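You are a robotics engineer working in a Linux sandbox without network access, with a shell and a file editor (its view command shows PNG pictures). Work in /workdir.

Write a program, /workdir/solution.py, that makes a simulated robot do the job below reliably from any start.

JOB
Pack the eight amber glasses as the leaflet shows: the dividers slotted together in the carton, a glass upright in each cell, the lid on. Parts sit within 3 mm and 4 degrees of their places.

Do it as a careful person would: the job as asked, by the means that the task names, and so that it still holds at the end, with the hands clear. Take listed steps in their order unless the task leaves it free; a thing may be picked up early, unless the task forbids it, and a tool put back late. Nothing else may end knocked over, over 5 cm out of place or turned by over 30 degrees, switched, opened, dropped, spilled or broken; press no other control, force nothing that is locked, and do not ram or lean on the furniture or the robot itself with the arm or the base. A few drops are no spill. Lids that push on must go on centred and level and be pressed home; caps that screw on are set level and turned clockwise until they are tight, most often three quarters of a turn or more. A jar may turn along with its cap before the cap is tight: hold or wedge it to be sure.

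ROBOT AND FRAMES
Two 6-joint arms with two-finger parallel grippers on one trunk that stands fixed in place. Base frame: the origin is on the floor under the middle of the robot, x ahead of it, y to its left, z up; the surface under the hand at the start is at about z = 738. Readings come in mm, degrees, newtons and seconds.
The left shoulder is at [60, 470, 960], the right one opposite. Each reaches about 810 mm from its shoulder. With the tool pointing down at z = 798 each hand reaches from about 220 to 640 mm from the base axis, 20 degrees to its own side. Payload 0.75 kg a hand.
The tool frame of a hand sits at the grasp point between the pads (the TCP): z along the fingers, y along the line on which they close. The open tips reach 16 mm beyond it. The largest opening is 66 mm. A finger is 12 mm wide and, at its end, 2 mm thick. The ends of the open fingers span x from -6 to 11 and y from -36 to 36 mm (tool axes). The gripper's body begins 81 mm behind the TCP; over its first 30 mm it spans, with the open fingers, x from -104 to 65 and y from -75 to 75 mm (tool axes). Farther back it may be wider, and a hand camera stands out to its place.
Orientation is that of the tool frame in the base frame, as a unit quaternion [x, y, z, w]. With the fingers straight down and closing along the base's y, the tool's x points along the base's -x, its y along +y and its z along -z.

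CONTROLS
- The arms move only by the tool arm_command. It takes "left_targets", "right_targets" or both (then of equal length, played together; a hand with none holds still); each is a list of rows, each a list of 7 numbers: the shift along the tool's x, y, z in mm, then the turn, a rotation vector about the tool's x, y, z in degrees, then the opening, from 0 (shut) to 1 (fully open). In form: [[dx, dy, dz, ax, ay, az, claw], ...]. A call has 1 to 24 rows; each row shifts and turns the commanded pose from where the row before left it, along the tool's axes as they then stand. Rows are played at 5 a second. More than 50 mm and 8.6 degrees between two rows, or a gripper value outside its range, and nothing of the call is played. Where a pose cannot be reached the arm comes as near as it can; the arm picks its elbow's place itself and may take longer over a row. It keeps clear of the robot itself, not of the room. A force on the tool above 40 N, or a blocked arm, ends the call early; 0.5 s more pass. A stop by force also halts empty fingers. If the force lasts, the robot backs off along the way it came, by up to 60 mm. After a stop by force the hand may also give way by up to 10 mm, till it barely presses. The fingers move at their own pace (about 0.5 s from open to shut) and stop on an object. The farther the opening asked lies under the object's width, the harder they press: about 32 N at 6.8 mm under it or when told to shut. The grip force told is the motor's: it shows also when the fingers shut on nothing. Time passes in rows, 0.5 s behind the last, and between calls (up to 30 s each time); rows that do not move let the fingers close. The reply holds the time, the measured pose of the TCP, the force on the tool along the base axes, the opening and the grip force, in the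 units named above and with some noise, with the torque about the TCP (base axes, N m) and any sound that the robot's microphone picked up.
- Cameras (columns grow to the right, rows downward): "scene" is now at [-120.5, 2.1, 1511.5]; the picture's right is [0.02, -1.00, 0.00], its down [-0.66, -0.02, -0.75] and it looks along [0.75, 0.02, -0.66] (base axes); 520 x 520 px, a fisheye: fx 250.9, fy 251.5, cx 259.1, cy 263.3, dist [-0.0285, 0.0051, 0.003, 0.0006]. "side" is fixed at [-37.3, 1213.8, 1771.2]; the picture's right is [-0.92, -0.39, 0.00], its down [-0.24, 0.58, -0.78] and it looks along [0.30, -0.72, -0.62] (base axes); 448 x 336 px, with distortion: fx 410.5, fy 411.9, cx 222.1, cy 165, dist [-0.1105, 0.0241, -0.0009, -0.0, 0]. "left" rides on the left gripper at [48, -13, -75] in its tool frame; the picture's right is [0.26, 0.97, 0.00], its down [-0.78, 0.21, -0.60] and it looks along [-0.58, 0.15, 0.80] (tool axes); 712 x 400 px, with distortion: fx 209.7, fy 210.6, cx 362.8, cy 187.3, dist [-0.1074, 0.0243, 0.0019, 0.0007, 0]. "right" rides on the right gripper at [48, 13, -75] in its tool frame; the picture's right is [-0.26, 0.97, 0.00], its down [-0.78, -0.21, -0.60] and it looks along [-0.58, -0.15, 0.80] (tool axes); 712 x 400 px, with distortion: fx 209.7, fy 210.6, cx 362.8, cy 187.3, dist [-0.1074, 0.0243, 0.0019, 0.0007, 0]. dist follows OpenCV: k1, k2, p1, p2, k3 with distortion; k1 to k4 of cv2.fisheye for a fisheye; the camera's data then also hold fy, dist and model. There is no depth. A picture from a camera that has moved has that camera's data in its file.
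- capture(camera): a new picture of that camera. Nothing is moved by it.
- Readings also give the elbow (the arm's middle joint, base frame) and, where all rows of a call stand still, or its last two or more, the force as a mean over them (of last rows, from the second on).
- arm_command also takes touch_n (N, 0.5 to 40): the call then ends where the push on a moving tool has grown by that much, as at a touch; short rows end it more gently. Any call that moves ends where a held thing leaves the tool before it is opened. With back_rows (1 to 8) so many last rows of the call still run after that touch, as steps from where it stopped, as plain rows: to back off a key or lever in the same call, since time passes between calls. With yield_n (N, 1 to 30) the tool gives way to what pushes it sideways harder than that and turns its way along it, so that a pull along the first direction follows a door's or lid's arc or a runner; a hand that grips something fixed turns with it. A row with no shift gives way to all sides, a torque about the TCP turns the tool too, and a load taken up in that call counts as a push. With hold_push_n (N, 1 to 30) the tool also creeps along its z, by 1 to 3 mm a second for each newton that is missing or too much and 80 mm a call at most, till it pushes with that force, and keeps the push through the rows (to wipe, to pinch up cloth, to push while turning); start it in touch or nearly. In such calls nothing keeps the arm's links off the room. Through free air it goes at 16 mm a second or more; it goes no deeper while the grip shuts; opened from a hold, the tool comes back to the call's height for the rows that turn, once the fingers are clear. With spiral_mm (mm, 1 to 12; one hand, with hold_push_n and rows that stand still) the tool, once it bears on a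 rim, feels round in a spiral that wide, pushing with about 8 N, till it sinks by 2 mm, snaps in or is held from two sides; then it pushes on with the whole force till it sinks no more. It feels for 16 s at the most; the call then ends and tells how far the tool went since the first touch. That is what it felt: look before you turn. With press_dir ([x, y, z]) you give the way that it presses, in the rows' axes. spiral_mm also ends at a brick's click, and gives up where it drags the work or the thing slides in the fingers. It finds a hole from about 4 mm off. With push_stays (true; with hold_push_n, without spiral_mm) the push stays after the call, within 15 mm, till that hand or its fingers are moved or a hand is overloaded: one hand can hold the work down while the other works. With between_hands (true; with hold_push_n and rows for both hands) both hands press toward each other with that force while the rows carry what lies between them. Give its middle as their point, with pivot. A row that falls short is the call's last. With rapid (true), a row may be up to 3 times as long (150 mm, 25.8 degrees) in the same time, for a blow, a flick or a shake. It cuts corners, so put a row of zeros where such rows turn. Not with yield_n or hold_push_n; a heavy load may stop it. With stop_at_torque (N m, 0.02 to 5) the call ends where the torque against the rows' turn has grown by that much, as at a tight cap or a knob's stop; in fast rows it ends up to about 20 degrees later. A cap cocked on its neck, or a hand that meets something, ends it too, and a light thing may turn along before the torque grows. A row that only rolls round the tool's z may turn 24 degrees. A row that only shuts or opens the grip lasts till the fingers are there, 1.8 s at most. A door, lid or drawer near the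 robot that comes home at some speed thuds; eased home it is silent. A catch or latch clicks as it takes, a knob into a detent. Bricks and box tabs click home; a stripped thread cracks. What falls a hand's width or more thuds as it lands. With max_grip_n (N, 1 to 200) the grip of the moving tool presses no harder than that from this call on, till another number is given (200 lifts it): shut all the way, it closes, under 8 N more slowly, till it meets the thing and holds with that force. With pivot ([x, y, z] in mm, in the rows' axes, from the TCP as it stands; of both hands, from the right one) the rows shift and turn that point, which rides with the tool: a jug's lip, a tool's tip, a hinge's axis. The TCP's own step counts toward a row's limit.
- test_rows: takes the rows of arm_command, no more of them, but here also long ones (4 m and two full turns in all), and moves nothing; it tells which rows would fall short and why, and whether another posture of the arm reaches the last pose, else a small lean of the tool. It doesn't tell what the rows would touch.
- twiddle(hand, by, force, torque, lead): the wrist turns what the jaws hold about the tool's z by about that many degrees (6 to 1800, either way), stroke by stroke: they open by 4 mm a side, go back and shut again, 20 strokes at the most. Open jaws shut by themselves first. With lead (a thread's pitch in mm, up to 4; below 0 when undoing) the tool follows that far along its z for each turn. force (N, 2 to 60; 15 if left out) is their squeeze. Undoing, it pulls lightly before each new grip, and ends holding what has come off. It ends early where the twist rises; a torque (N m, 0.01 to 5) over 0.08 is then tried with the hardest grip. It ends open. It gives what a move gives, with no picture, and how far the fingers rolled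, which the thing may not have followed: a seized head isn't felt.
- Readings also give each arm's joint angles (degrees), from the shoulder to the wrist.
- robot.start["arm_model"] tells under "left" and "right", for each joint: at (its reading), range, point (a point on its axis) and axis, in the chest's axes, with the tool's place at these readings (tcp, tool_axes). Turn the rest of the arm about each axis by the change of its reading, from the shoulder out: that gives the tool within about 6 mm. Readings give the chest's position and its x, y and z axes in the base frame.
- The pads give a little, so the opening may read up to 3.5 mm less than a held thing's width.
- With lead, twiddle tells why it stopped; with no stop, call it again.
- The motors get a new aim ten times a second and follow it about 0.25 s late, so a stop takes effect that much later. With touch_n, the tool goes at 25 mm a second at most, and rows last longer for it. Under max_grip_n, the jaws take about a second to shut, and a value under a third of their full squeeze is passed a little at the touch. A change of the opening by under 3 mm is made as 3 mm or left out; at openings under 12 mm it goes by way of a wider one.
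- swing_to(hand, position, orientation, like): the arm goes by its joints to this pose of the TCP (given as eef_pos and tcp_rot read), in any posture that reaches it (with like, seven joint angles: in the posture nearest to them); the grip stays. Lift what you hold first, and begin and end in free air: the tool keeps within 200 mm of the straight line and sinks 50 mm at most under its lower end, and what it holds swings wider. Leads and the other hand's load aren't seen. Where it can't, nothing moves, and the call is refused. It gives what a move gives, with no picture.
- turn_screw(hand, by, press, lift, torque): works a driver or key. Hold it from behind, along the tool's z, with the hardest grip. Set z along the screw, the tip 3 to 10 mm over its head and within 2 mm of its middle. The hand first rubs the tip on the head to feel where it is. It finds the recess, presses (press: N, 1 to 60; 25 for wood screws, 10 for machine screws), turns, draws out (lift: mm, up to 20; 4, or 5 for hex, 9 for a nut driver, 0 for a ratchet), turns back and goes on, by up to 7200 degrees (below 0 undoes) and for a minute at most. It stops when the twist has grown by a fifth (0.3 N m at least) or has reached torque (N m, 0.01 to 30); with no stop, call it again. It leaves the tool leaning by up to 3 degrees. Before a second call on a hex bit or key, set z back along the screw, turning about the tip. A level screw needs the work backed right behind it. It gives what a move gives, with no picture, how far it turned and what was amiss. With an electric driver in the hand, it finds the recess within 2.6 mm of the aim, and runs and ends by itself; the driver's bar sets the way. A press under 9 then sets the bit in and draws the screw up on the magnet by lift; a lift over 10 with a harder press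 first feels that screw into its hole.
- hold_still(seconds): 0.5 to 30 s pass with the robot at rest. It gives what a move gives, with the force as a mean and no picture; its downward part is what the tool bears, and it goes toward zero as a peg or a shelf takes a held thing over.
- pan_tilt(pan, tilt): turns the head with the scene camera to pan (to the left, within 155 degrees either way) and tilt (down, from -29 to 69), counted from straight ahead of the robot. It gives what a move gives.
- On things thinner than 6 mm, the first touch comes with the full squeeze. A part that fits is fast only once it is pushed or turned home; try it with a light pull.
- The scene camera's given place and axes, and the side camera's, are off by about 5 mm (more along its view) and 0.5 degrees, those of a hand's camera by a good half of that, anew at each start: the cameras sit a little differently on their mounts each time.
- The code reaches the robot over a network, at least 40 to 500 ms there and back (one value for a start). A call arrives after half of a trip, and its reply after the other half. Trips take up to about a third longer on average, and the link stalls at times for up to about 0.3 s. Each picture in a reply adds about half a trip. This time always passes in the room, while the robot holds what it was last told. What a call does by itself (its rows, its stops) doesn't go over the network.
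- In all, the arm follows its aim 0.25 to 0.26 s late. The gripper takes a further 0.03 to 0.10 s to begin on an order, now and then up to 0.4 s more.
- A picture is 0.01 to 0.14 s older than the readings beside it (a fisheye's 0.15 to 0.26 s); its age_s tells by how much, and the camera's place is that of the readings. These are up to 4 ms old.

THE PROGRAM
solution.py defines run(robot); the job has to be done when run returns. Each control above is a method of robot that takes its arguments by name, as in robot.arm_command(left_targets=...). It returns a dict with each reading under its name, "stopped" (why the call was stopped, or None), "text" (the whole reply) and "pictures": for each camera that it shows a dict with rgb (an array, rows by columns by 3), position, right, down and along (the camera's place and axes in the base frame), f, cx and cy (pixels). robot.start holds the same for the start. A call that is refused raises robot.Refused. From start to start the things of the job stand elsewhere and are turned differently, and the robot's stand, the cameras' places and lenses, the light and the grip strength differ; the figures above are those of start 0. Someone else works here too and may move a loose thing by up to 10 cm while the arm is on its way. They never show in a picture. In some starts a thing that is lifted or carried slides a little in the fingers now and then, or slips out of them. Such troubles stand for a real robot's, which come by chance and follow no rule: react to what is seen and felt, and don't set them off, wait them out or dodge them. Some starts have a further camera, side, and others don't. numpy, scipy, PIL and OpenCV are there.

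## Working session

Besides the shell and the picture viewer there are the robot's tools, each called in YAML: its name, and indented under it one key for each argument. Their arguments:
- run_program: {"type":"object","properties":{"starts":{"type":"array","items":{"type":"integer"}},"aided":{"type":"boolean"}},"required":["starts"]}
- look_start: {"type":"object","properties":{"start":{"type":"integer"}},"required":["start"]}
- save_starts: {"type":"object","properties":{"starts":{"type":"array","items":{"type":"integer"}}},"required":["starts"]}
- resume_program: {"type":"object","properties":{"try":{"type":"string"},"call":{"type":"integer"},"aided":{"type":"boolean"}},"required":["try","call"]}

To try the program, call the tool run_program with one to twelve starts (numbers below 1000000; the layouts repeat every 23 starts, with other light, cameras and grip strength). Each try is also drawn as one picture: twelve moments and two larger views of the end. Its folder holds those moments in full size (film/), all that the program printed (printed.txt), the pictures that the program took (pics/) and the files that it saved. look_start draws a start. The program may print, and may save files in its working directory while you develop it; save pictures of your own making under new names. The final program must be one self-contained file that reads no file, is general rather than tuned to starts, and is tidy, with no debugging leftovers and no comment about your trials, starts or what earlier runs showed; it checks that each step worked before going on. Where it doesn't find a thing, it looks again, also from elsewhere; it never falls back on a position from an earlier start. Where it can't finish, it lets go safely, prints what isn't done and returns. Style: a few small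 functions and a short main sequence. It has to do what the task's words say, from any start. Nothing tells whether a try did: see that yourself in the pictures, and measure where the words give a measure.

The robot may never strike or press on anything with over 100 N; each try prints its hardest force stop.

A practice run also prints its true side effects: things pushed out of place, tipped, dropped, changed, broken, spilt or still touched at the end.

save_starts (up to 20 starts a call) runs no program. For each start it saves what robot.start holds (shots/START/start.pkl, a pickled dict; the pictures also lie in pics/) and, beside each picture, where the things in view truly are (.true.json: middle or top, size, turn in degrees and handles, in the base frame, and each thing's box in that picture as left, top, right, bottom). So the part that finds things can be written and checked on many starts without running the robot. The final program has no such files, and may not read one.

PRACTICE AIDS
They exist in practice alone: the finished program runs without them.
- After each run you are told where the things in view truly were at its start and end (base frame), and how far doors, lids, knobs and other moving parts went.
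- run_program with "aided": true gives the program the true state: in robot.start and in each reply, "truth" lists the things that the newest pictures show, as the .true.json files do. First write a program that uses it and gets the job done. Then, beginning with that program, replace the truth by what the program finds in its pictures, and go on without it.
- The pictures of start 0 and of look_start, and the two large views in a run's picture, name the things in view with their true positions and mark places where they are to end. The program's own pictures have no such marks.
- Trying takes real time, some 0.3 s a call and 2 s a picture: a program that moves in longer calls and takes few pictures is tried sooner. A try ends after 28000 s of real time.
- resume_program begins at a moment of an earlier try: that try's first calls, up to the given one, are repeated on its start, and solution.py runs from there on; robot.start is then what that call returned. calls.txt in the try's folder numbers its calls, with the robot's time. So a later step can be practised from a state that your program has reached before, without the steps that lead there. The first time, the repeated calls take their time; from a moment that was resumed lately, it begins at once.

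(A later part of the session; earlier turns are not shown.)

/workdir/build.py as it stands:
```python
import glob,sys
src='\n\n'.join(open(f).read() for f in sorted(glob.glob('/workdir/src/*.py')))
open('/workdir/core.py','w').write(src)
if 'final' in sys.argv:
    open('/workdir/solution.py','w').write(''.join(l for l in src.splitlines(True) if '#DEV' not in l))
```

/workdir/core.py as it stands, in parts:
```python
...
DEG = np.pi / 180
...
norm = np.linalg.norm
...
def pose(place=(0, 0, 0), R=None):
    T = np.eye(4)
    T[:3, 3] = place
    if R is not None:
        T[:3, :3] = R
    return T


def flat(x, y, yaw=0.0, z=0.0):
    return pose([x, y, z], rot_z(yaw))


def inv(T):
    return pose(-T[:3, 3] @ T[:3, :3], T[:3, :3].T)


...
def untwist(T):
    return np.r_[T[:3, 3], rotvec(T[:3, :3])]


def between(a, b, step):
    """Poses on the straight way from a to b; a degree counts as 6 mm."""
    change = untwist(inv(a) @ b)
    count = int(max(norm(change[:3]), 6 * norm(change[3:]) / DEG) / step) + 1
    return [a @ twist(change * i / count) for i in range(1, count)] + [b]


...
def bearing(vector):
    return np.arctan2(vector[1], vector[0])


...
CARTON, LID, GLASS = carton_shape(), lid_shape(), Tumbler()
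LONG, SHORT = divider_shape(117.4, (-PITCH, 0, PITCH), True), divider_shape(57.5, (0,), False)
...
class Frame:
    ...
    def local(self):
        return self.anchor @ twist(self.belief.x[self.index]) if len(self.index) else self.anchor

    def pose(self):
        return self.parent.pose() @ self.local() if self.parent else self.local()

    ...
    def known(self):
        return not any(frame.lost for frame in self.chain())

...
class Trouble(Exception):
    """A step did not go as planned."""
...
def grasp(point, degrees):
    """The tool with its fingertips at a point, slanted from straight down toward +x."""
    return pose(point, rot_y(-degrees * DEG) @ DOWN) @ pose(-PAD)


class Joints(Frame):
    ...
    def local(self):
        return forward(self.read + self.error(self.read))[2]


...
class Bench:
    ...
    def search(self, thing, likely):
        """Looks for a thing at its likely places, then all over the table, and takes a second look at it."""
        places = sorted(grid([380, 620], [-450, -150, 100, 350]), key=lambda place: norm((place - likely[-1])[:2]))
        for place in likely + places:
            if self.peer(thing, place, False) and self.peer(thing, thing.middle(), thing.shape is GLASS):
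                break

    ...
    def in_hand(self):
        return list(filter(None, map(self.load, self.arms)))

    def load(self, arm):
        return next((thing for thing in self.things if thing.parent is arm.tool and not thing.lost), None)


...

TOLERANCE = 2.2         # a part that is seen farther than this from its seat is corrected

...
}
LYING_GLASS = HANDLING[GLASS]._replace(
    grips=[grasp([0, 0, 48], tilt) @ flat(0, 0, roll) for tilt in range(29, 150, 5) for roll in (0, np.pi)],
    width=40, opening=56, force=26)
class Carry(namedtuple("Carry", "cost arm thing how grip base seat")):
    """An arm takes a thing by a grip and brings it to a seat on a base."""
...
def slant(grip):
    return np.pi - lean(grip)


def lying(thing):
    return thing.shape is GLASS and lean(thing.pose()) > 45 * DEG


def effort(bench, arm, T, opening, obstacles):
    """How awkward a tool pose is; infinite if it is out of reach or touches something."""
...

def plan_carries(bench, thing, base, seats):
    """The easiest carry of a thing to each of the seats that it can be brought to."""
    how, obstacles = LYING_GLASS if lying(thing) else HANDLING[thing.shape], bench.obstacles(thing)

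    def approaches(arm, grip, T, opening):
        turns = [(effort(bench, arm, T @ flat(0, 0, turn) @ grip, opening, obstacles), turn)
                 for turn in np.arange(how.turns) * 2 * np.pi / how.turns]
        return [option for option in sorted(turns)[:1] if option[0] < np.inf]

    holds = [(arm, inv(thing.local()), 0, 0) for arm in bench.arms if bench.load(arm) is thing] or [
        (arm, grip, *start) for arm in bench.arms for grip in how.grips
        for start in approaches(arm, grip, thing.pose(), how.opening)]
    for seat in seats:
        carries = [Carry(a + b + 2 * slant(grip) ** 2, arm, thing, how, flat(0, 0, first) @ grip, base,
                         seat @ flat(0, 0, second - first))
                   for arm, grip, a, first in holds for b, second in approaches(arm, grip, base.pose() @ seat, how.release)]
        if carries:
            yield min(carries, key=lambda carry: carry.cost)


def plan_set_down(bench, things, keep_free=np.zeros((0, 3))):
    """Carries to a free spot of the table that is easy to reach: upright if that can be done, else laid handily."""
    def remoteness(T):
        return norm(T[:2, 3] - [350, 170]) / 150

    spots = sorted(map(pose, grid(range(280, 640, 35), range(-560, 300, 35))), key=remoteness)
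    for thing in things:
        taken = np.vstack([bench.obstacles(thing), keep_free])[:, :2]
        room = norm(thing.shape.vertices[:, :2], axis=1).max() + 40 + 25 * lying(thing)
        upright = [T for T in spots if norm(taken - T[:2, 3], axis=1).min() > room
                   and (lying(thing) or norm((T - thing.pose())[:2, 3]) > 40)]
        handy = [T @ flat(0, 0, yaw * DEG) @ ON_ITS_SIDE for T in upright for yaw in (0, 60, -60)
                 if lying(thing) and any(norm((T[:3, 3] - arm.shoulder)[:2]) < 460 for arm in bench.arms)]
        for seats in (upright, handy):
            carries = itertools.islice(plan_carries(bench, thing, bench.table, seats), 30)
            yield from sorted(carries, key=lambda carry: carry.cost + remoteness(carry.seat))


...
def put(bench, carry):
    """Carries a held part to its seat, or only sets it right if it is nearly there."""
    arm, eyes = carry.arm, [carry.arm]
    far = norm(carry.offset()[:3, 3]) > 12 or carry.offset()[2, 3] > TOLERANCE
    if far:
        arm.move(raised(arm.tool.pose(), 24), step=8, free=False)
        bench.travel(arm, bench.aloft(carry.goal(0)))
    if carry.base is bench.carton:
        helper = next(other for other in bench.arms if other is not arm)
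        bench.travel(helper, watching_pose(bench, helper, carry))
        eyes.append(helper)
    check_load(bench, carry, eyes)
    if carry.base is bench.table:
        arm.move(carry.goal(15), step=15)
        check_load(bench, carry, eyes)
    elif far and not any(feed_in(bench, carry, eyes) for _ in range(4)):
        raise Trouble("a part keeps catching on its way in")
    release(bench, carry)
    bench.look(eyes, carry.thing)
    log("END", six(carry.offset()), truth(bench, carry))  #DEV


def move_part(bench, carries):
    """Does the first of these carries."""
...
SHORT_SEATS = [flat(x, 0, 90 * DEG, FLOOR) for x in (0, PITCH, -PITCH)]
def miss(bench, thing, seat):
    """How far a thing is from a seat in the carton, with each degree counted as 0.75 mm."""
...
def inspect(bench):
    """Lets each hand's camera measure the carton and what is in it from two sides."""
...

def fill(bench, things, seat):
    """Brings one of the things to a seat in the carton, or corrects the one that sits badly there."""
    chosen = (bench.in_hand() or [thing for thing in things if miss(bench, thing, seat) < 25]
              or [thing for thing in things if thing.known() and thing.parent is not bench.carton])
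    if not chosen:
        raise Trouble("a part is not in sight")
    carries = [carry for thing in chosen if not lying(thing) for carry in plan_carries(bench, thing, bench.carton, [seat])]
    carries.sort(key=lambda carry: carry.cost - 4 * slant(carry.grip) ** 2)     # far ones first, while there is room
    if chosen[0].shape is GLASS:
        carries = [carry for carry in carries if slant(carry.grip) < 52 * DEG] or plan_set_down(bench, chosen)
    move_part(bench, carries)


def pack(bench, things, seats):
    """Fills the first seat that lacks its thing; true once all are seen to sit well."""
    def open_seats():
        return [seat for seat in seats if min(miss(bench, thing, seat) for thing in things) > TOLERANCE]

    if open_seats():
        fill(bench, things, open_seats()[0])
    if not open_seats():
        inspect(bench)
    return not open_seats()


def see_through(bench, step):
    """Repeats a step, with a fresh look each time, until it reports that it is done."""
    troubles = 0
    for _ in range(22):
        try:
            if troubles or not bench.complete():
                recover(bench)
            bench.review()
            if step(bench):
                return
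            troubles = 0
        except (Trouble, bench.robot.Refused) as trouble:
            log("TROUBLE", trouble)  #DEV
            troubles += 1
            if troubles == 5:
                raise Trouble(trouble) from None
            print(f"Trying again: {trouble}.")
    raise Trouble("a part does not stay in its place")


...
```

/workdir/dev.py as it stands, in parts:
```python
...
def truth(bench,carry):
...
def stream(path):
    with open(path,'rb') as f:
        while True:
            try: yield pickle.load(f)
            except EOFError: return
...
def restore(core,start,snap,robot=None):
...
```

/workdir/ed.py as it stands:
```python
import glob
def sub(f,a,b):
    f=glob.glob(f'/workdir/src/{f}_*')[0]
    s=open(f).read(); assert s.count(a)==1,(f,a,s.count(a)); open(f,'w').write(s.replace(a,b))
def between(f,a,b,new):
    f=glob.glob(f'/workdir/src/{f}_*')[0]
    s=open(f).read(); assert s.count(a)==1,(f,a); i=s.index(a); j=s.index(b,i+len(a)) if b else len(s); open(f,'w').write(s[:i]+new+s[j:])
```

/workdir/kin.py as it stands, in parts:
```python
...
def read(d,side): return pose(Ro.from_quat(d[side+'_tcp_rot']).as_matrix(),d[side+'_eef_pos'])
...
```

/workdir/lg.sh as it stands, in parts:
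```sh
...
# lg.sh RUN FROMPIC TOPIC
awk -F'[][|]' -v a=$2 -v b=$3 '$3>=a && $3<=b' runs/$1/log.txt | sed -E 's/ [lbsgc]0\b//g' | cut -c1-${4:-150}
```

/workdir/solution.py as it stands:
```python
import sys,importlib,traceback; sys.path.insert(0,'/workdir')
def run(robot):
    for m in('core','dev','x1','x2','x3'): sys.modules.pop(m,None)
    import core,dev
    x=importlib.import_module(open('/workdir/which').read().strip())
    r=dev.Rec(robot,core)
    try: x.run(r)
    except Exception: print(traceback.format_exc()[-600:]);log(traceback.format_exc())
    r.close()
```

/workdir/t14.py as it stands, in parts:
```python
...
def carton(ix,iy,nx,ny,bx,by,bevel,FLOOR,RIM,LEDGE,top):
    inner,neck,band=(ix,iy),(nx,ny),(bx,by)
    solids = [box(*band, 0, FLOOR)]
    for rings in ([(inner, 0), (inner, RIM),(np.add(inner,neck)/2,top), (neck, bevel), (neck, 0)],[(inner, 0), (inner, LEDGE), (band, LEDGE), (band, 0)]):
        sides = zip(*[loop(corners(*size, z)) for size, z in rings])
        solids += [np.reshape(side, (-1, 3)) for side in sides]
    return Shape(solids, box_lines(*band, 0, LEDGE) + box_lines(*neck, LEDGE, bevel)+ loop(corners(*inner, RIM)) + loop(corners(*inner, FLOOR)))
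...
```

```bash
cd /workdir && for s in 221 222 224 228 229 230; do echo == $s; grep -E "CARRY|TROUBLE|gone|END|INSPECT" runs/024_start$s/log.txt | sed -E 's/== CARRY //; s/cost [0-9.]+ //' | awk '/INSPECT/{print substr($0,1,20);next} /END/{sub(/^\[[0-9|]*\] /,"");print "  " $0;next} {printf "%s",$0}' | cut -c1-150; done
```

```text
== 221
[15|5] INSPECT 
[16|6] carton left slant 15 [472.1 33.9] [315 -90.]  END [.6 .1 -.1 0 .1 0] TRUE [-4 -8 0.] 0
[36|13] long right slant 15 [644.7 -243.1] [315.4 -90.5]  END [-2.4 -.4 0 0 0 -.3] TRUE [-2 0 0.] 0
[70|26] long right slant 0 [313.5 -87.1] [313.8 -89.5]  END [-.6 -1.5 .4 -.3 .1 .2] TRUE [-2 -2 0.] 1
[104|36] INSPECT l[.
[105|37] short right slant 15 [638.2 -209.4] [313.5 -87.4]  END [-1.1 -1 -.2 0 0 .2] TRUE [1 1 0.] 0
[145|52] short right slant 25 [635.8 -145.9] [314.1 -146.8]  END [.5 .3 0 0 0 -.9] TRUE [0 1 -0.] 0
[187|67] short right slant 20 [638 -177.9] [315 -25.7]  END [-.6 .6 -.1 0 0 .2] TRUE [1 -1 0.] 0
[232|83] INSPECT l[-
[233|84] glass left slant 44 [614.7 223.4] [346.3 -174.2]  END [.7 -.3 -.1 0 0 0] TRUE [-.2 -1 0] 0
[260|95] glass left slant 28 [613.4 146.2] [346 -114.1]  END [-.3 -.4 -.1 0 0 -.1] TRUE [0 0 0.] 0
[287|106] glass left slant 10 [597.9 353.4] [345.5 -54.1]  END [.2 -.9 -.1 0 0 .1] TRUE [-.8 -.6 0] 0
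[317|117] glass left slant 0 [332.2 96.2] [344.9 6.1]  END [-1 -1.3 -.2 0 0 .2] TRUE [-2 1 0.] 0
[343|128] glass left slant 36 [449.8 264.1] [286.3 -174.2]  END [1.5 -.1 -.1 0 0 .2] TRUE [1.7 1 0] 0
[380|139] glass left slant 20 [461.2 380.2] [285.4 -114.3]  END [0 -.6 .1 0 0 0] TRUE [-1 0 0.] 0
[414|150] glass left slant 10 [335.6 197.6] [285 -54.2][420|152] TROUBLE a part is not where it should be[428|155] glass left slant 10 [350.4 141.4] [
[454|166] glass left slant 0 [384.3 423.9] [284.6 5.7]  END [.5 .1 -.1 0 0 0] TRUE [-.4 -1.4 0] 0
[494|180] INSPECT l[
[495|181] lid right slant 10 [635.5 -367.3] [315.1 -84.1]  END [-.5 1 -.1 .1 0 -.1] TRUE [1 -1 1.1] 0
[539|195] INSPECT l[
== 222
[15|5] INSPECT 
[16|6] glass left slant 0 [310 35.3] [350 175.]  END [.2 .2 0 0 0 -.2] TRUE [-3.8 1.7 0] 0
[34|12] glass left slant 10 [326.8 -66.5] [280 245.]  END [.6 -.7 .1 0 0 -.1] TRUE [-3.1 2.6 0] 0
[57|18] carton right slant 0 [532.6 -106.8] [315 -60.]  END [1.1 2.8 .1 0 0 -.6] TRUE [5 0 0.] 0
[79|25] long right slant 0 [613.1 -365.8] [315.7 -58.2]  END [-1.4 .3 -.2 0 0 -.1] TRUE [-1 0 0.] 1
[129|41] INSPECT l[-
[130|42] short right slant 10 [617.9 -334.4] [316.7 -54.5]  END [-1 -.2 -.4 0 .1 0] TRUE [1 0 0.] 0
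[171|55] short right slant 10 [622.7 -302.2] [315.6 8.1]  END [.2 -.9 -.1 0 0 -.5] TRUE [1 1 0.] 0
[217|70] short right slant 10 [627.7 -269.6] [314.1 -111]  END [-1.8 .7 -.2 0 .3 -.4] TRUE [-1 -2 0.] 0
[272|88] INSPECT l[-
[273|89] short right slant 10 [315.6 -111.5] [316.5 -109.3]  END [-1 1.5 -.1 0 0 0] TRUE [-1 -1 0.] 0
[304|99] INSPECT l[-
[305|100] glass left slant 28 [578.6 99.6] [346.2 -139.2]  END [.6 1.4 0 0 0 -.2] TRUE [-.9 -.3 0] 0
[337|111] glass left slant 20 [481 8.] [346.4 -79.5]  END [.9 .1 0 0 0 .2] TRUE [0 0 0.] 0
[372|122] glass left slant 10 [452.9 91.5] [346.9 -19.5]  END [3.2 .9 -.1 -.1 0 .1] TRUE [-1.5 2.8 0] 0
[408|133] glass left slant 10 [345.9 -15.7] [346.8 -19]  END [1.1 1 -.1 0 0 .1] TRUE [-1.3 .6 0] 0
[429|140] glass left slant 10 [599.1 230.8] [346.9 41.2]  END [.5 -.3 -.1 0 0 .1] TRUE [.8 .6 0] 0
[455|151] glass left slant 28 [461.2 216.6] [285.8 -138.4]  END [.5 -.1 -.1 -.1 0 .1] TRUE [0 0 0.] 0
[489|162] glass left slant 10 [348.7 175.6] [286 -78.6]  END [2.1 .9 -.1 0 0 0] TRUE [.1 2.2 0] 0
[523|173] glass right slant 0 [285.3 -76.3] [286.2 -78.4]  END [.6 -.7 0 0 0 .2] TRUE [1.4 .1 0] 0
[544|180] glass left slant 0 [360.1 274] [286.3 -18.7]  END [-.1 1.3 0 0 0 .1] TRUE [-.9 -.3 0] 0
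[574|191] glass left slant 0 [279.3 244.5] [286.9 41.5]  END [.6 1.3 -.1 0 0 -.2] TRUE [-.9 .5 0] 0
[614|205] INSPECT l[
[615|206] lid right slant 0 [546 -526.4] [316.5 -48.5]  END [1 0 -.3 0 0 .1] TRUE [1 -1 1.1] 0
[659|220] INSPECT l[
== 224
[15|5] INSPECT 
[16|6] carton left slant 0 [511.9 3.7] [315 -60.]  END [.9 -1.6 .1 0 0 .4] TRUE [2 -3 0.] 0
[35|13] long right slant 0 [513.2 -258.1] [315.7 -62.1]  END [.6 .3 -.2 0 0 .2] TRUE [-1 -1 1.] 1
[79|29] INSPECT l[.8
[80|30] short right slant 10 [504.7 -164.4] [312.9 -61.2]  END [-1.3 -1.1 -.3 0 0 .5] TRUE [1 2 0.] 0
[116|45] short right slant 10 [505.9 -197.1] [312.8 -120.6]  END [.2 .9 -.2 .1 -.1 .3] TRUE [0 0 1.] 0
[154|58] short right slant 10 [506.8 -229.9] [311.3 -1.3]  END [-.9 -1 0 0 0 -.4] TRUE [0 2 0.] 0
[200|74] INSPECT l[.
[201|75] glass left slant 36 [690.7 210.6] [340.8 -151.4]  END [-.1 -.8 -.1 0 0 -.1] TRUE [0 0 1.] 0
[227|86] glass left slant 20 [663.2 387.8] [340.9 -91.4]  END [2.7 -1.4 -.2 0 0 -.3] TRUE [.9 -2.1 1] 0
[257|97] glass right slant 0 [339.4 -94.2] [340.7 -91.5]  END [1.7 -1 0 0 0 -.1] TRUE [.8 -.6 1] 0
[276|104] glass left slant 10 [440.9 139.1] [340.8 -31.2]  END [-1.4 -1 -.1 0 0 -.2] TRUE [-.3 2 1] 0
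[307|115] glass left slant 10 [531.1 167.1] [341.2 28.7]  END [0 -.8 -.1 .1 -.1 -.1] TRUE [-1.3 .6 1] 0
[334|126] glass left slant 28 [595 122.3] [281.2 -151.1]  END [-.1 .4 -.1 0 0 0] TRUE [.8 .6 1] 0
[367|137] glass left slant 20 [508.3 240.7] [281.1 -91.2]  END [-.1 -.9 .1 0 0 .2] TRUE [0 0 1.] 0
[397|148] glass left slant 0 [341.5 170.6] [281.3 -31.4]  END [-1.5 1.3 -.1 0 0 -.1] TRUE [-1.6 2.3 1] 0
[427|159] glass left slant 0 [300.9 297.3] [281.3 28.6]  END [-.4 -.7 -.1 0 0 0] TRUE [-1.2 .8 1] 0
[454|170] glass right slant 0 [282.6 -30.1] [281 -31.6]  END [.5 -.7 0 .1 0 -.2] TRUE [.9 -.3 1] 0
[494|180] INSPECT l[
[495|181] glass right slant 0 [340 -93.8] [341.1 -91.8]  END [.6 -1.1 -.1 0 0 0] TRUE [-.6 -.8 1] 0
[528|191] INSPECT l[
[529|192] lid right slant 0 [537.3 -434.5] [311.2 -61.7]  END [-.1 .5 .1 -.1 .1 .1] TRUE [0 1 1.1] 0
[566|206] INSPECT l[
== 228
[15|5] INSPECT 
[16|6] carton left slant 0 [429.4 -22.1] [315 -60.]  END [-.6 .3 0 0 0 -.2] TRUE [3 -4 0.] 0
[35|13] long right slant 0 [615.2 -314.4] [314.3 -59.8]  END [0 -.3 -.2 .3 0 -.6] TRUE [0 0 0.] 0
[79|29] INSPECT l[0 
[80|30] short right slant 10 [603.4 -283.1] [312.1 -59.3]  END [0 .4 -.2 0 0 -.1] TRUE [-1 0 0.] 0
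[121|45] short right slant 10 [584.4 -223] [311 -118.9]  END [-.3 -.2 -.1 -.1 -.3 0] TRUE [0 1 0.] 0
[154|58] short right slant 10 [594.3 -254.8] [309.6 1.7]  END [.7 .5 -.2 0 0 -.2] TRUE [-1 -1 0.] 0
[208|76] INSPECT l[.
[209|77] glass left slant 36 [614.2 91.1] [338.7 -148.9]  END [-.7 .1 -.1 0 0 .1] TRUE [1.1 1.2 0] 0
[236|88] glass left slant 28 [659.9 204.5] [339 -89.2]  END [1.5 0 -.1 0 0 -.2] TRUE [1 -1.2 0] 0
[264|99] glass left slant 20 [654.5 358.3] [339.2 -29.5]  END [-.7 -.9 0 0 -.1 -.1] TRUE [-.7 .2 0] 0
[291|110] glass right slant 36 [638.4 -106.7] [339.2 30.6]  END [1 -.1 -.2 0 0 -.3] TRUE [-.6 .5 0] 0
[318|121] glass left slant 28 [620.4 277.2] [278.6 -149.3]  END [-.5 -1 -.2 .1 0 -.2] TRUE [-.6 0 0] 0
[348|132] glass left slant 10 [393 165.9] [278.8 -88.8][354|134] TROUBLE a part is not where it should be[362|137] glass left slant 10 [460 98.] [278.
[393|148] glass left slant 0 [432.2 324] [279 -28.8]  END [-1.6 1.1 -.1 0 0 -.2] TRUE [-1.9 .8 0] 0
[423|159] glass left slant 0 [300 178.7] [279.2 31]  END [-.4 -1.8 -.1 0 0 -.1] TRUE [-1.6 .5 0] 0
[463|173] INSPECT l[
[464|174] glass right slant 0 [338.9 -91.5] [338.8 -89]  END [-1.2 .5 0 0 0 0] TRUE [1.2 1.8 0] 0
[485|181] glass right slant 0 [280.1 -27.3] [278.7 -29.1]  END [-.2 -1.2 0 .1 0 -.1] TRUE [.4 .6 0] 0
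[523|191] INSPECT l[
[524|192] glass right slant 0 [278.5 -87] [278.8 -89.3]  END [2.2 -2.7 0 0 0 -.2] TRUE [3 -2 0.] 0
[552|199] glass right slant 0 [276.3 -91.6] [279 -89.3]  END [.3 -1.6 0 0 0 -.2] TRUE [.8 -1.4 0] 0
[581|209] INSPECT l[
[582|210] lid right slant 5 [615.4 -473.1] [309.4 -59.1]  END [-.4 1 -.1 0 0 -.2] TRUE [1 -1 1.1] 0
[623|224] INSPECT l[
== 229
[15|5] INSPECT 
[16|6] glass left slant 28 [317.5 -132.5] [350 175.]  END [.3 -.5 .1 0 0 .3] TRUE [3.6 -4 1] 0
[36|12] carton right slant 0 [545.4 -138.6] [375 -90.]  END [1.5 .3 .1 -.1 .1 -.2] TRUE [3 -4 0.] 0
[57|19] long right slant 0 [575.5 -442] [376.3 -89.5]  END [-.8 1.1 -.2 0 0 .2] TRUE [0 2 0.] 0
[98|35] INSPECT l[-.
[99|36] short right slant 10 [573.7 -345.8] [376.7 -89.6]  END [.8 1 -.1 0 0 -.1] TRUE [-1 -2 0.] 0
[132|49] short right slant 10 [574.3 -377] [436.7 -89.7]  END [-1 -1.1 -.2 0 0 0] TRUE [1 1 0.] 0
[165|62] short right slant 10 [575.1 -408.8] [316.3 -89.8]  END [.9 1.2 -.1 0 0 -.2] TRUE [0 -2 0.] 0
[206|78] INSPECT l[.
[207|79] glass left slant 44 [695.7 115.3] [466.5 -120]  END [.3 -1 -.4 0 0 0] TRUE [1.4 .8 1] 0
[238|90] glass left slant 36 [567.7 48.7] [406.4 -119.4]  END [-.9 .3 -.2 0 0 0] TRUE [-.6 .3 1] 0
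[270|101] glass left slant 28 [607.2 244.1] [346.6 -119.5]  END [-.8 .5 -.1 0 0 0] TRUE [-.7 0 1] 0
[299|112] glass left slant 20 [484 60.7] [286.5 -119.7]  END [-2.1 -.6 -.2 0 0 -.2] TRUE [-1.5 -.6 1] 0
[329|123] glass right slant 0 [284.1 -120.6] [286.2 -120]  END [-1.2 -.1 -.1 0 0 -.1] TRUE [-1.5 -1.6 1] 0
[349|130] glass right slant 36 [680.5 -185.4] [466.1 -60.3]  END [.2 -.4 -.2 0 0 -.1] TRUE [.2 .7 1] 0
[378|141] glass right slant 10 [349 45.6] [406.9 -59.6]  END [.7 -.3 0 0 0 -.1] TRUE [.6 -.4 1] 0
[405|152] glass left slant 10 [470 196.9] [346.9 -59.3]  END [-.4 1 -.2 0 0 -.1] TRUE [-1.2 1 1] 0
[433|163] glass left slant 10 [348 175.2] [286.7 -59.3]  END [-.6 -1.4 -.2 0 0 -.1] TRUE [-1.2 -1.8 1] 0
[470|177] INSPECT l[
[471|178] lid right slant 0 [569 -562.] [376.6 -89.4]  END [1.3 .7 -.2 0 -.1 0] TRUE [1 1 1.1] 0
[511|192] INSPECT l[
== 230
[15|5] INSPECT 
[16|6] carton right slant 0 [526.8 -44.9] [375 -90.]  END [.9 .8 .1 0 0 0] TRUE [-2 -3 0.] 0
[36|13] long right slant 0 [499.7 -312.2] [375.7 -89.3]  END [.2 2.6 .2 0 0 .3] TRUE [1.1 3 0] 1
[67|26] long right slant 0 [374.2 -88.2] [374 -90.8]  END [.9 -.9 -.2 -.1 -.1 -.5] TRUE [1 0 0.] 0
[96|36] INSPECT l[.7
[97|37] short right slant 10 [509.7 -217.6] [372.6 -90.7]  END [.1 .2 -.1 0 -.1 .3] TRUE [0 -1 0.] 0
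[129|50] short right slant 10 [505.7 -249.4] [432.5 -90.6]  END [-.3 -.4 -.2 0 -.1 .2] TRUE [0 0 0.] 0
[160|63] short right slant 10 [501.4 -281.7] [312.7 -92.5]  END [.8 3 -.1 0 .4 0] TRUE [-1 -1 0.] 2
[192|76] short left slant 20 [317.8 -85.4] [317 -88.4]  END [-.9 -1.2 -.3 0 0 -1] TRUE [.1 1 0] 0
[221|86] INSPECT l[.
[222|87] glass left slant 44 [747 315.3] [466.8 -120.3]  END [-.6 -.4 -.3 0 0 -.1] TRUE [-.3 -.7 0] 0
[253|98] glass left slant 36 [625.6 139.4] [406.8 -120.9]  END [-.3 .7 -.2 0 0 0] TRUE [-.2 1.5 0] 0
[282|109] glass left slant 28 [606.2 212] [346.9 -121.6]  END [.2 .2 -.1 0 0 .3] TRUE [.2 .7 0] 0
[311|120] glass right slant 10 [328.6 25.6] [287.1 -122.7]  END [-.2 .8 -.1 0 0 .1] TRUE [-.4 1.6 0] 0
[339|131] glass left slant 28 [634.7 303.8] [466.1 -60.3]  END [.4 -.5 -.2 0 0 .2] TRUE [1.6 .3 0] 0
[366|142] glass left slant 20 [483.9 139.4] [406.2 -61]  END [-.2 0 -.2 0 0 0] TRUE [.3 .6 0] 0
[393|153] glass left slant 20 [490.4 321.1] [346.2 -61.9]  END [.4 -.2 -.2 0 0 .2] TRUE [.1 .7 0] 0
[421|164] glass left slant 10 [398.4 320.4] [286.4 -62.7]  END [-1.8 .4 -.2 0 0 0] TRUE [-1.9 1 0] 0
[458|178] INSPECT l[
[459|179] lid right slant 0 [497.4 -462.3] [376.7 -91.6]  END [.8 -.3 -.2 0 0 -.3] TRUE [0 0 1.1] 0
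[496|193] INSPECT l[
```

```bash
cd /workdir && export OPENBLAS_NUM_THREADS=1; cat t21.py; cat > t34.py <<'E'
"""Glass offsets: at 'down', at END, at last INSPECT vs truth."""
import sys,glob,re,numpy as np
np.set_printoptions(precision=2,suppress=True)
f=lambda s:np.array([float(x) for x in s.split()])
D=[];I=[]
for d in sorted(sum([glob.glob(f'runs/{a}*') for a in sys.argv[1:]],[])):
    L=open(d+'/log.txt').read().split('\n');cur=None;last=None
    for l in L:
        if 'CARRY' in l: cur=l.split()[3];sl=int(re.search(r'slant (\d+)',l)[1]);side=l.split()[4]
        if '] down' in l: dn=f(re.search(r'down \[(.*?)\]',l)[1])
        if ' settle' in l: se=f(re.findall(r'\[([^\[|]*?)\]',l)[-1])
        if '] END' in l and cur=='glass' and 'INSPECT' and last and 's[' in last: D.append([*se[:2],*dn[:2],*f(re.search(r'END \[(.*?)\]',l)[1])[:2],sl,*dn[2:5]])
        if 'INSPECT' in l:
            last=l
    if last:
        r=[(f(a),f(b)) for a,b in re.findall(r'g\[(.*?)\]=\[(.*?)\]',last)]
        if len(r)==8:
            r=np.array(r);I.append(r);print(d[-3:],'max believed %.1f true %.1f'%tuple(np.linalg.norm(r,axis=2).max(0)),end=' | ')
D=np.array(D);I=np.array(I);print()
print(len(D),'settle',D[:,:2].std(0),'down',D[:,2:4].std(0),'end',D[:,4:6].std(0),'end-down',(D[:,4:6]-D[:,2:4]).std(0),'tilt',D[:,8:].std(0),'z',D[:,7].mean())
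e=I[:,:,1]-I[:,:,0];print('true-believed',e.reshape(-1,2).std(0),'within run',(e-e.mean(1,keepdims=True)).reshape(-1,2).std(0),'true',I[:,:,1].reshape(-1,2).std(0))
print('share END>1.8,2.2',[(np.linalg.norm(D[:,4:6],axis=1)>t).mean().round(2) for t in(1.8,2.2)])
E
python3 t34.py 024
```

```text
"""Offsets at the stops, by kind of part."""
import re,glob,sys,numpy as np
np.set_printoptions(precision=1,suppress=True,linewidth=200)
R={}
for f in sorted(glob.glob(f'runs/{sys.argv[1]}*/log.txt')):
    k=None
    for l in open(f):
        if '== CARRY' in l: k=l.split()[3]
        m=re.search(r'\|(\d+)\] (offset|down|END) \[([^\]]*)\]',l)
        if m and k:
            v=np.array(m[3].split(),float);h=m[2] if m[2]!='offset' else 'high' if v[2]>80 else '60' if v[2]>56 else '45' if v[2]>32 else '18' if v[2]>12 else '5'
            R.setdefault((k,h),[]).append((f[-11:-8]+':'+m[1],v))
for k in sorted(R):
    V=np.array([r[1] for r in R[k]]);print(k,len(V),'rms',np.sqrt(((V-[0,0,V[:,2].mean(),0,0,0])**2).mean(0)),'z',V[:,2].mean().round(1),'max',abs(V).max(0))
for k in sys.argv[2:]:
    print(k,[f'{t} {v}' for t,v in R[tuple(k.split(','))] if abs(v[3:]).max()>1 or abs(v[:2]).max()>1.5])
220 max believed 1.8 true 1.7 | 221 max believed 1.8 true 2.8 | 222 max believed 1.6 true 1.7 | 223 max believed 1.3 true 2.2 | 224 max believed 1.5 true 2.2 | 225 max believed 2.1 true 2.3 | 226 max believed 1.3 true 2.6 | 227 max believed 1.5 true 2.2 | 228 max believed 1.7 true 2.0 | 229 max believed 1.5 true 2.0 | 230 max believed 1.6 true 2.6 | 
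99 settle [0.5  0.62] down [0.89 0.71] end [0.95 0.83] end-down [0.78 0.85] tilt [0.16 0.17] z -0.4171717171717171
true-believed [0.54 0.58] within run [0.43 0.55] true [0.94 0.97]
share END>1.8,2.2 [np.float64(0.11), np.float64(0.04)]
```

```bash
cd /workdir && export OPENBLAS_NUM_THREADS=1 && cat > /tmp/e.py <<'E'
from ed import *
between('g','TOLERANCE = 2.2','LYING_GLASS =','''NEARLY = 25.0           # a part this near to a seat is taken to be meant for it

Handling = namedtuple("Handling", [
    "grips", "turns",               # the tool's poses on the part, and in how many turns about its axis they fit
    "width", "force",               # the opening that is read while it is held, and the squeeze
    "opening", "release",           # the openings for taking it from the table and for letting it go
    "stops", "play",                # the heights at which it is checked, and the error allowed at the top and below
    "press", "tolerance"])          # how far it is pressed at the end, and how far off it may then be seen
HANDLING = {
    CARTON: Handling([grasp([x, y, 44], tilt) for x in (-80, -40, 0) for y in (-60.6, 60.6) for tilt in (0, 15, 30)],
                     turns=2, width=3, force=32, opening=26, release=26,
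                     stops=(), play=(3, 3), press=2, tolerance=3),
    LONG: Handling([grasp([-28, 0, 38], tilt) for tilt in range(0, 50, 5)],
                   turns=2, width=3, force=32, opening=22, release=22,
                   stops=(62, 47, 12), play=(1.3, 1.5), press=1.5, tolerance=2.4),
    SHORT: Handling([grasp([-17, 0, 38], tilt) for tilt in range(0, 50, 5)],
                    turns=2, width=3, force=32, opening=22, release=22,
                    stops=(61, 47, 16), play=(1, 9), press=2, tolerance=2.7),
    GLASS: Handling([grasp([0, 0, 65], tilt) for tilt in (0, 10, 20, 28, 36, 44, 50, 55)]
                    + [grasp([-4, 0, 70], tilt) for tilt in (55, 58, 61, 64)],
                    turns=36, width=41, force=20, opening=66, release=52,
                    stops=(64, 12), play=(2.5, 1), press=1.5, tolerance=2.0),
    LID: Handling([grasp([0, 0, 77], tilt) for tilt in range(0, 50, 5)],
                  turns=2, width=15, force=32, opening=50, release=50,
                  stops=(41, 20), play=(1.2, 9), press=8, tolerance=2.4),
}
''')
between('g','def plan_carries(','def plan_set_down(','''def plan_carries(bench, thing, base, seats):
    """The easiest carry of a thing to each seat that it can be brought to. If it is nearly there it isn't turned."""
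    how, obstacles = LYING_GLASS if lying(thing) else HANDLING[thing.shape], bench.obstacles(thing)
    step = 2 * np.pi / how.turns

    def easiest(arm, grip, T, opening, turns=step * np.arange(how.turns)):
        best = min((effort(bench, arm, T @ flat(0, 0, turn) @ grip, opening, obstacles), turn) for turn in turns)
        return [best] if best[0] < np.inf else []

    def ends(arm, grip, first, T):
        offset = inv(T) @ thing.pose()
        if norm(offset[:3, 3]) > NEARLY or lying(thing):
            return easiest(arm, grip, T, how.release)
        return easiest(arm, grip, T, how.release, [first + step * round(bearing(offset[:, 0]) / step)])

    holds = [(arm, inv(thing.local()), 0, 0) for arm in bench.arms if bench.load(arm) is thing] or [
        (arm, grip, *start) for arm in bench.arms for grip in how.grips
        for start in easiest(arm, grip, thing.pose(), how.opening)]
    for seat in seats:
        carries = [Carry(a + b + 2 * slant(grip) ** 2, arm, thing, how, flat(0, 0, first) @ grip,
                         base, seat @ flat(0, 0, second - first))
                   for arm, grip, a, first in holds for b, second in ends(arm, grip, first, base.pose() @ seat)]
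        if carries:
            yield min(carries, key=lambda carry: carry.cost)


''')
sub('h','''    far = norm(carry.offset()[:3, 3]) > 12 or carry.offset()[2, 3] > TOLERANCE
''','''    shift, turn = untwist(carry.offset()).reshape(2, 3)
    far = norm(shift) > 12 or shift[2] > 2.2 or norm(turn) > 15 * DEG
''')
between('i','def fill(','def see_through(','''def fill(bench, things, seat):
    """Brings one of the things to a seat in the carton."""
    if not things:
        raise Trouble("a part is not in sight")
    standing = [thing for thing in things if not lying(thing)]
    carries = [carry for thing in standing for carry in plan_carries(bench, thing, bench.carton, [seat])]
    carries.sort(key=lambda carry: carry.cost - 4 * slant(carry.grip) ** 2)     # far ones first, while there is room
    if things[0].shape is GLASS:
        carries = [carry for carry in carries if slant(carry.grip) < 52 * DEG] or plan_set_down(bench, things)
    move_part(bench, carries)


def pack(bench, things, seats):
    """Fills the first seat that lacks its thing, or sets that right; true once all are seen to sit well."""
    def open_seats():
        return [seat for seat in seats if all(miss(bench, t, seat) > HANDLING[t.shape].tolerance for t in things)]

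    for seat in open_seats()[:1]:
        spare = [t for t in things if t.known() and all(miss(bench, t, other) > NEARLY for other in seats)]
        fill(bench, bench.in_hand() or [t for t in things if miss(bench, t, seat) <= NEARLY]
             or [t for t in spare if t.parent is bench.carton] or spare, seat)
    if not open_seats():
        inspect(bench)
    return not open_seats()


''')
E
python3 - < /tmp/e.py; python3 build.py; grep -n TOLERANCE core.py; cat t10.py
```

```text
"""Plans all layouts from the truth."""
from t4 import *
import os,json,builtins,core,dev
dev.S.core=core
for s in map(int,sys.argv[1:]) if sys.argv[1:] else range(23):
    r=R();r.pan_tilt=lambda **k:0;r.start=pickle.load(open(f'shots/{s}/start.pkl','rb'));b=Bench(r);T={}
    import glob
    for f in glob.glob(f'shots/{s}/pics/*.true.json'):
        d=json.load(open(f))
        for t in (d if isinstance(d,list) else d['things']): T[t['name'],tuple(t['centre'])]=t
    of=lambda n:[flat(*t['centre'][:2],t['yaw']*DEG) for t in T.values() if t['name']==n]
    z=spread(0,0);b.carton.attach(b.table,z,of('glassware carton')[0]);b.lid.attach(b.table,z,of('carton lid')[0]);b.rack.attach(b.table,z,of('long divider')[0]@flat(0,48))
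    for g,P in zip(b.glasses,of('amber glass')): g.attach(b.table,z,P)
    o=[];t0=time.time()
    def mv(b,c):
        c=next(iter(c),None)
        if not c: raise Trouble('none')
        o.append(f"{name(c.thing)[0] if c.base is b.carton else name(c.thing)[0].upper()}{c.arm.side[0]}{slant(c.grip)/DEG:.0f}:{c.cost-2*slant(c.grip)**2:.1f}"+(f"({c.seat[0,3]:.0f},{c.seat[1,3]:.0f},{bearing(c.seat[:,0])/DEG:.0f})" if c.thing is b.carton else ''))
        if c.base is b.carton: c.thing.attach(c.arm.tool,z,inv(c.grip));watching_pose(b,[a for a in b.arms if a is not c.arm][0],c)
        c.thing.attach(c.base,z,c.seat)
    core.move_part=mv;b.review=lambda:0;core.recover=core.inspect=lambda b:0;builtins.log=lambda *a:0;r.Refused=KeyError;b.table.anchor=pose([0,0,[t for t in T.values() if t['name']=='glassware carton'][0]['centre'][2]-30])
    try:
        S=list(STEPS.values())
        for st in S[1:4]: see_through(b,st)
        if os.environ.get('LY'):
            o.clear();[setattr(h,"lost",True) for h in b.glasses];rng=np.random.default_rng(s);g=b.glasses[0]
            for k in range(3):
                while True:
                    p=rng.uniform([260,-250],[740,430]);g.attach(b.table,z,flat(*p,rng.uniform(0,6.3))@(UPTURNED if rng.random()<.1 else ON_ITS_SIDE))
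                    if GLASS.distance(apply(inv(g.pose()),b.obstacles(g))).min()>2: break
                a=min(b.arms,key=lambda a:norm(a.shoulder[:2]-p));o.append(f"| r{norm(a.shoulder[:2]-p):.0f} "+('up' if lean(g.pose())>3 else f"a{wrap(bearing(g.pose()[:,2])-bearing(p-a.shoulder[:2]))/DEG:.0f}"))
                try:
                    for i in range(4):
                        if lying(g): mv(b,plan_set_down(b,[g]))
                except Trouble: o.append('FAIL')
        else:
            for st in S[4:]: see_through(b,st)
    except Trouble as e: o.append('FAIL')
    print(s,f'{time.time()-t0:.0f}s',*o)
```

```bash
cd /workdir && export OPENBLAS_NUM_THREADS=1 && (python3 t10.py 0 1 2 3 4 5 6 7 8 9 10 11 > /tmp/a.txt 2>&1 & python3 t10.py 12 13 14 15 16 17 18 19 20 21 22 > /tmp/b.txt 2>&1; wait); cat /tmp/a.txt /tmp/b.txt | cut -c1-60 | head -4; grep -cE "FAIL|Error" /tmp/a.txt /tmp/b.txt; python3 - <<'E'
import core,dev,builtins
from core import *
d='runs/024_start219';st=next(dev.stream(d+'/calls.pkl'));builtins.log=print
for sn in dev.stream(d+'/snaps.pkl'):
    if sn[0]==79: b,v=dev.restore(core,st,sn);break
for t in b.dividers[1:]:
    s=min(SHORT_SEATS,key=lambda s:miss(b,t,s));c=next(plan_carries(b,t,b.carton,[s]));print(miss(b,t,s),c.arm.side,six(c.offset()))
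E
```

```text
0 23s Gl0:0.8 Cr0:0.9(315,-60,90) lr0:1.3 sr10:2.4 sr10:2.4 
1 15s lr0:1.3 sr10:2.3 sr15:2.3 sr15:1.7 gr44:2.0 gl44:2.1 g
2 16s lr0:1.4 sr10:2.2 sr10:2.2 sr10:1.7 gl44:2.0 gl36:1.7 g
3 22s Gl28:1.3 Cr15:1.1(315,-60,-90) lr0:1.3 sr10:2.4 sr10:2
/tmp/a.txt:0
/tmp/b.txt:0
2.2102117913158175 right [ 1.6 -1.5  0.  -0.   0.   0.5]
1.1103859055356284 left [ 1.  -0.3 -0.4  0.  -0.   1.1]
1.1728871685476832 left [ 1.  -0.5 -0.4 -0.1  0.   0.5]
```

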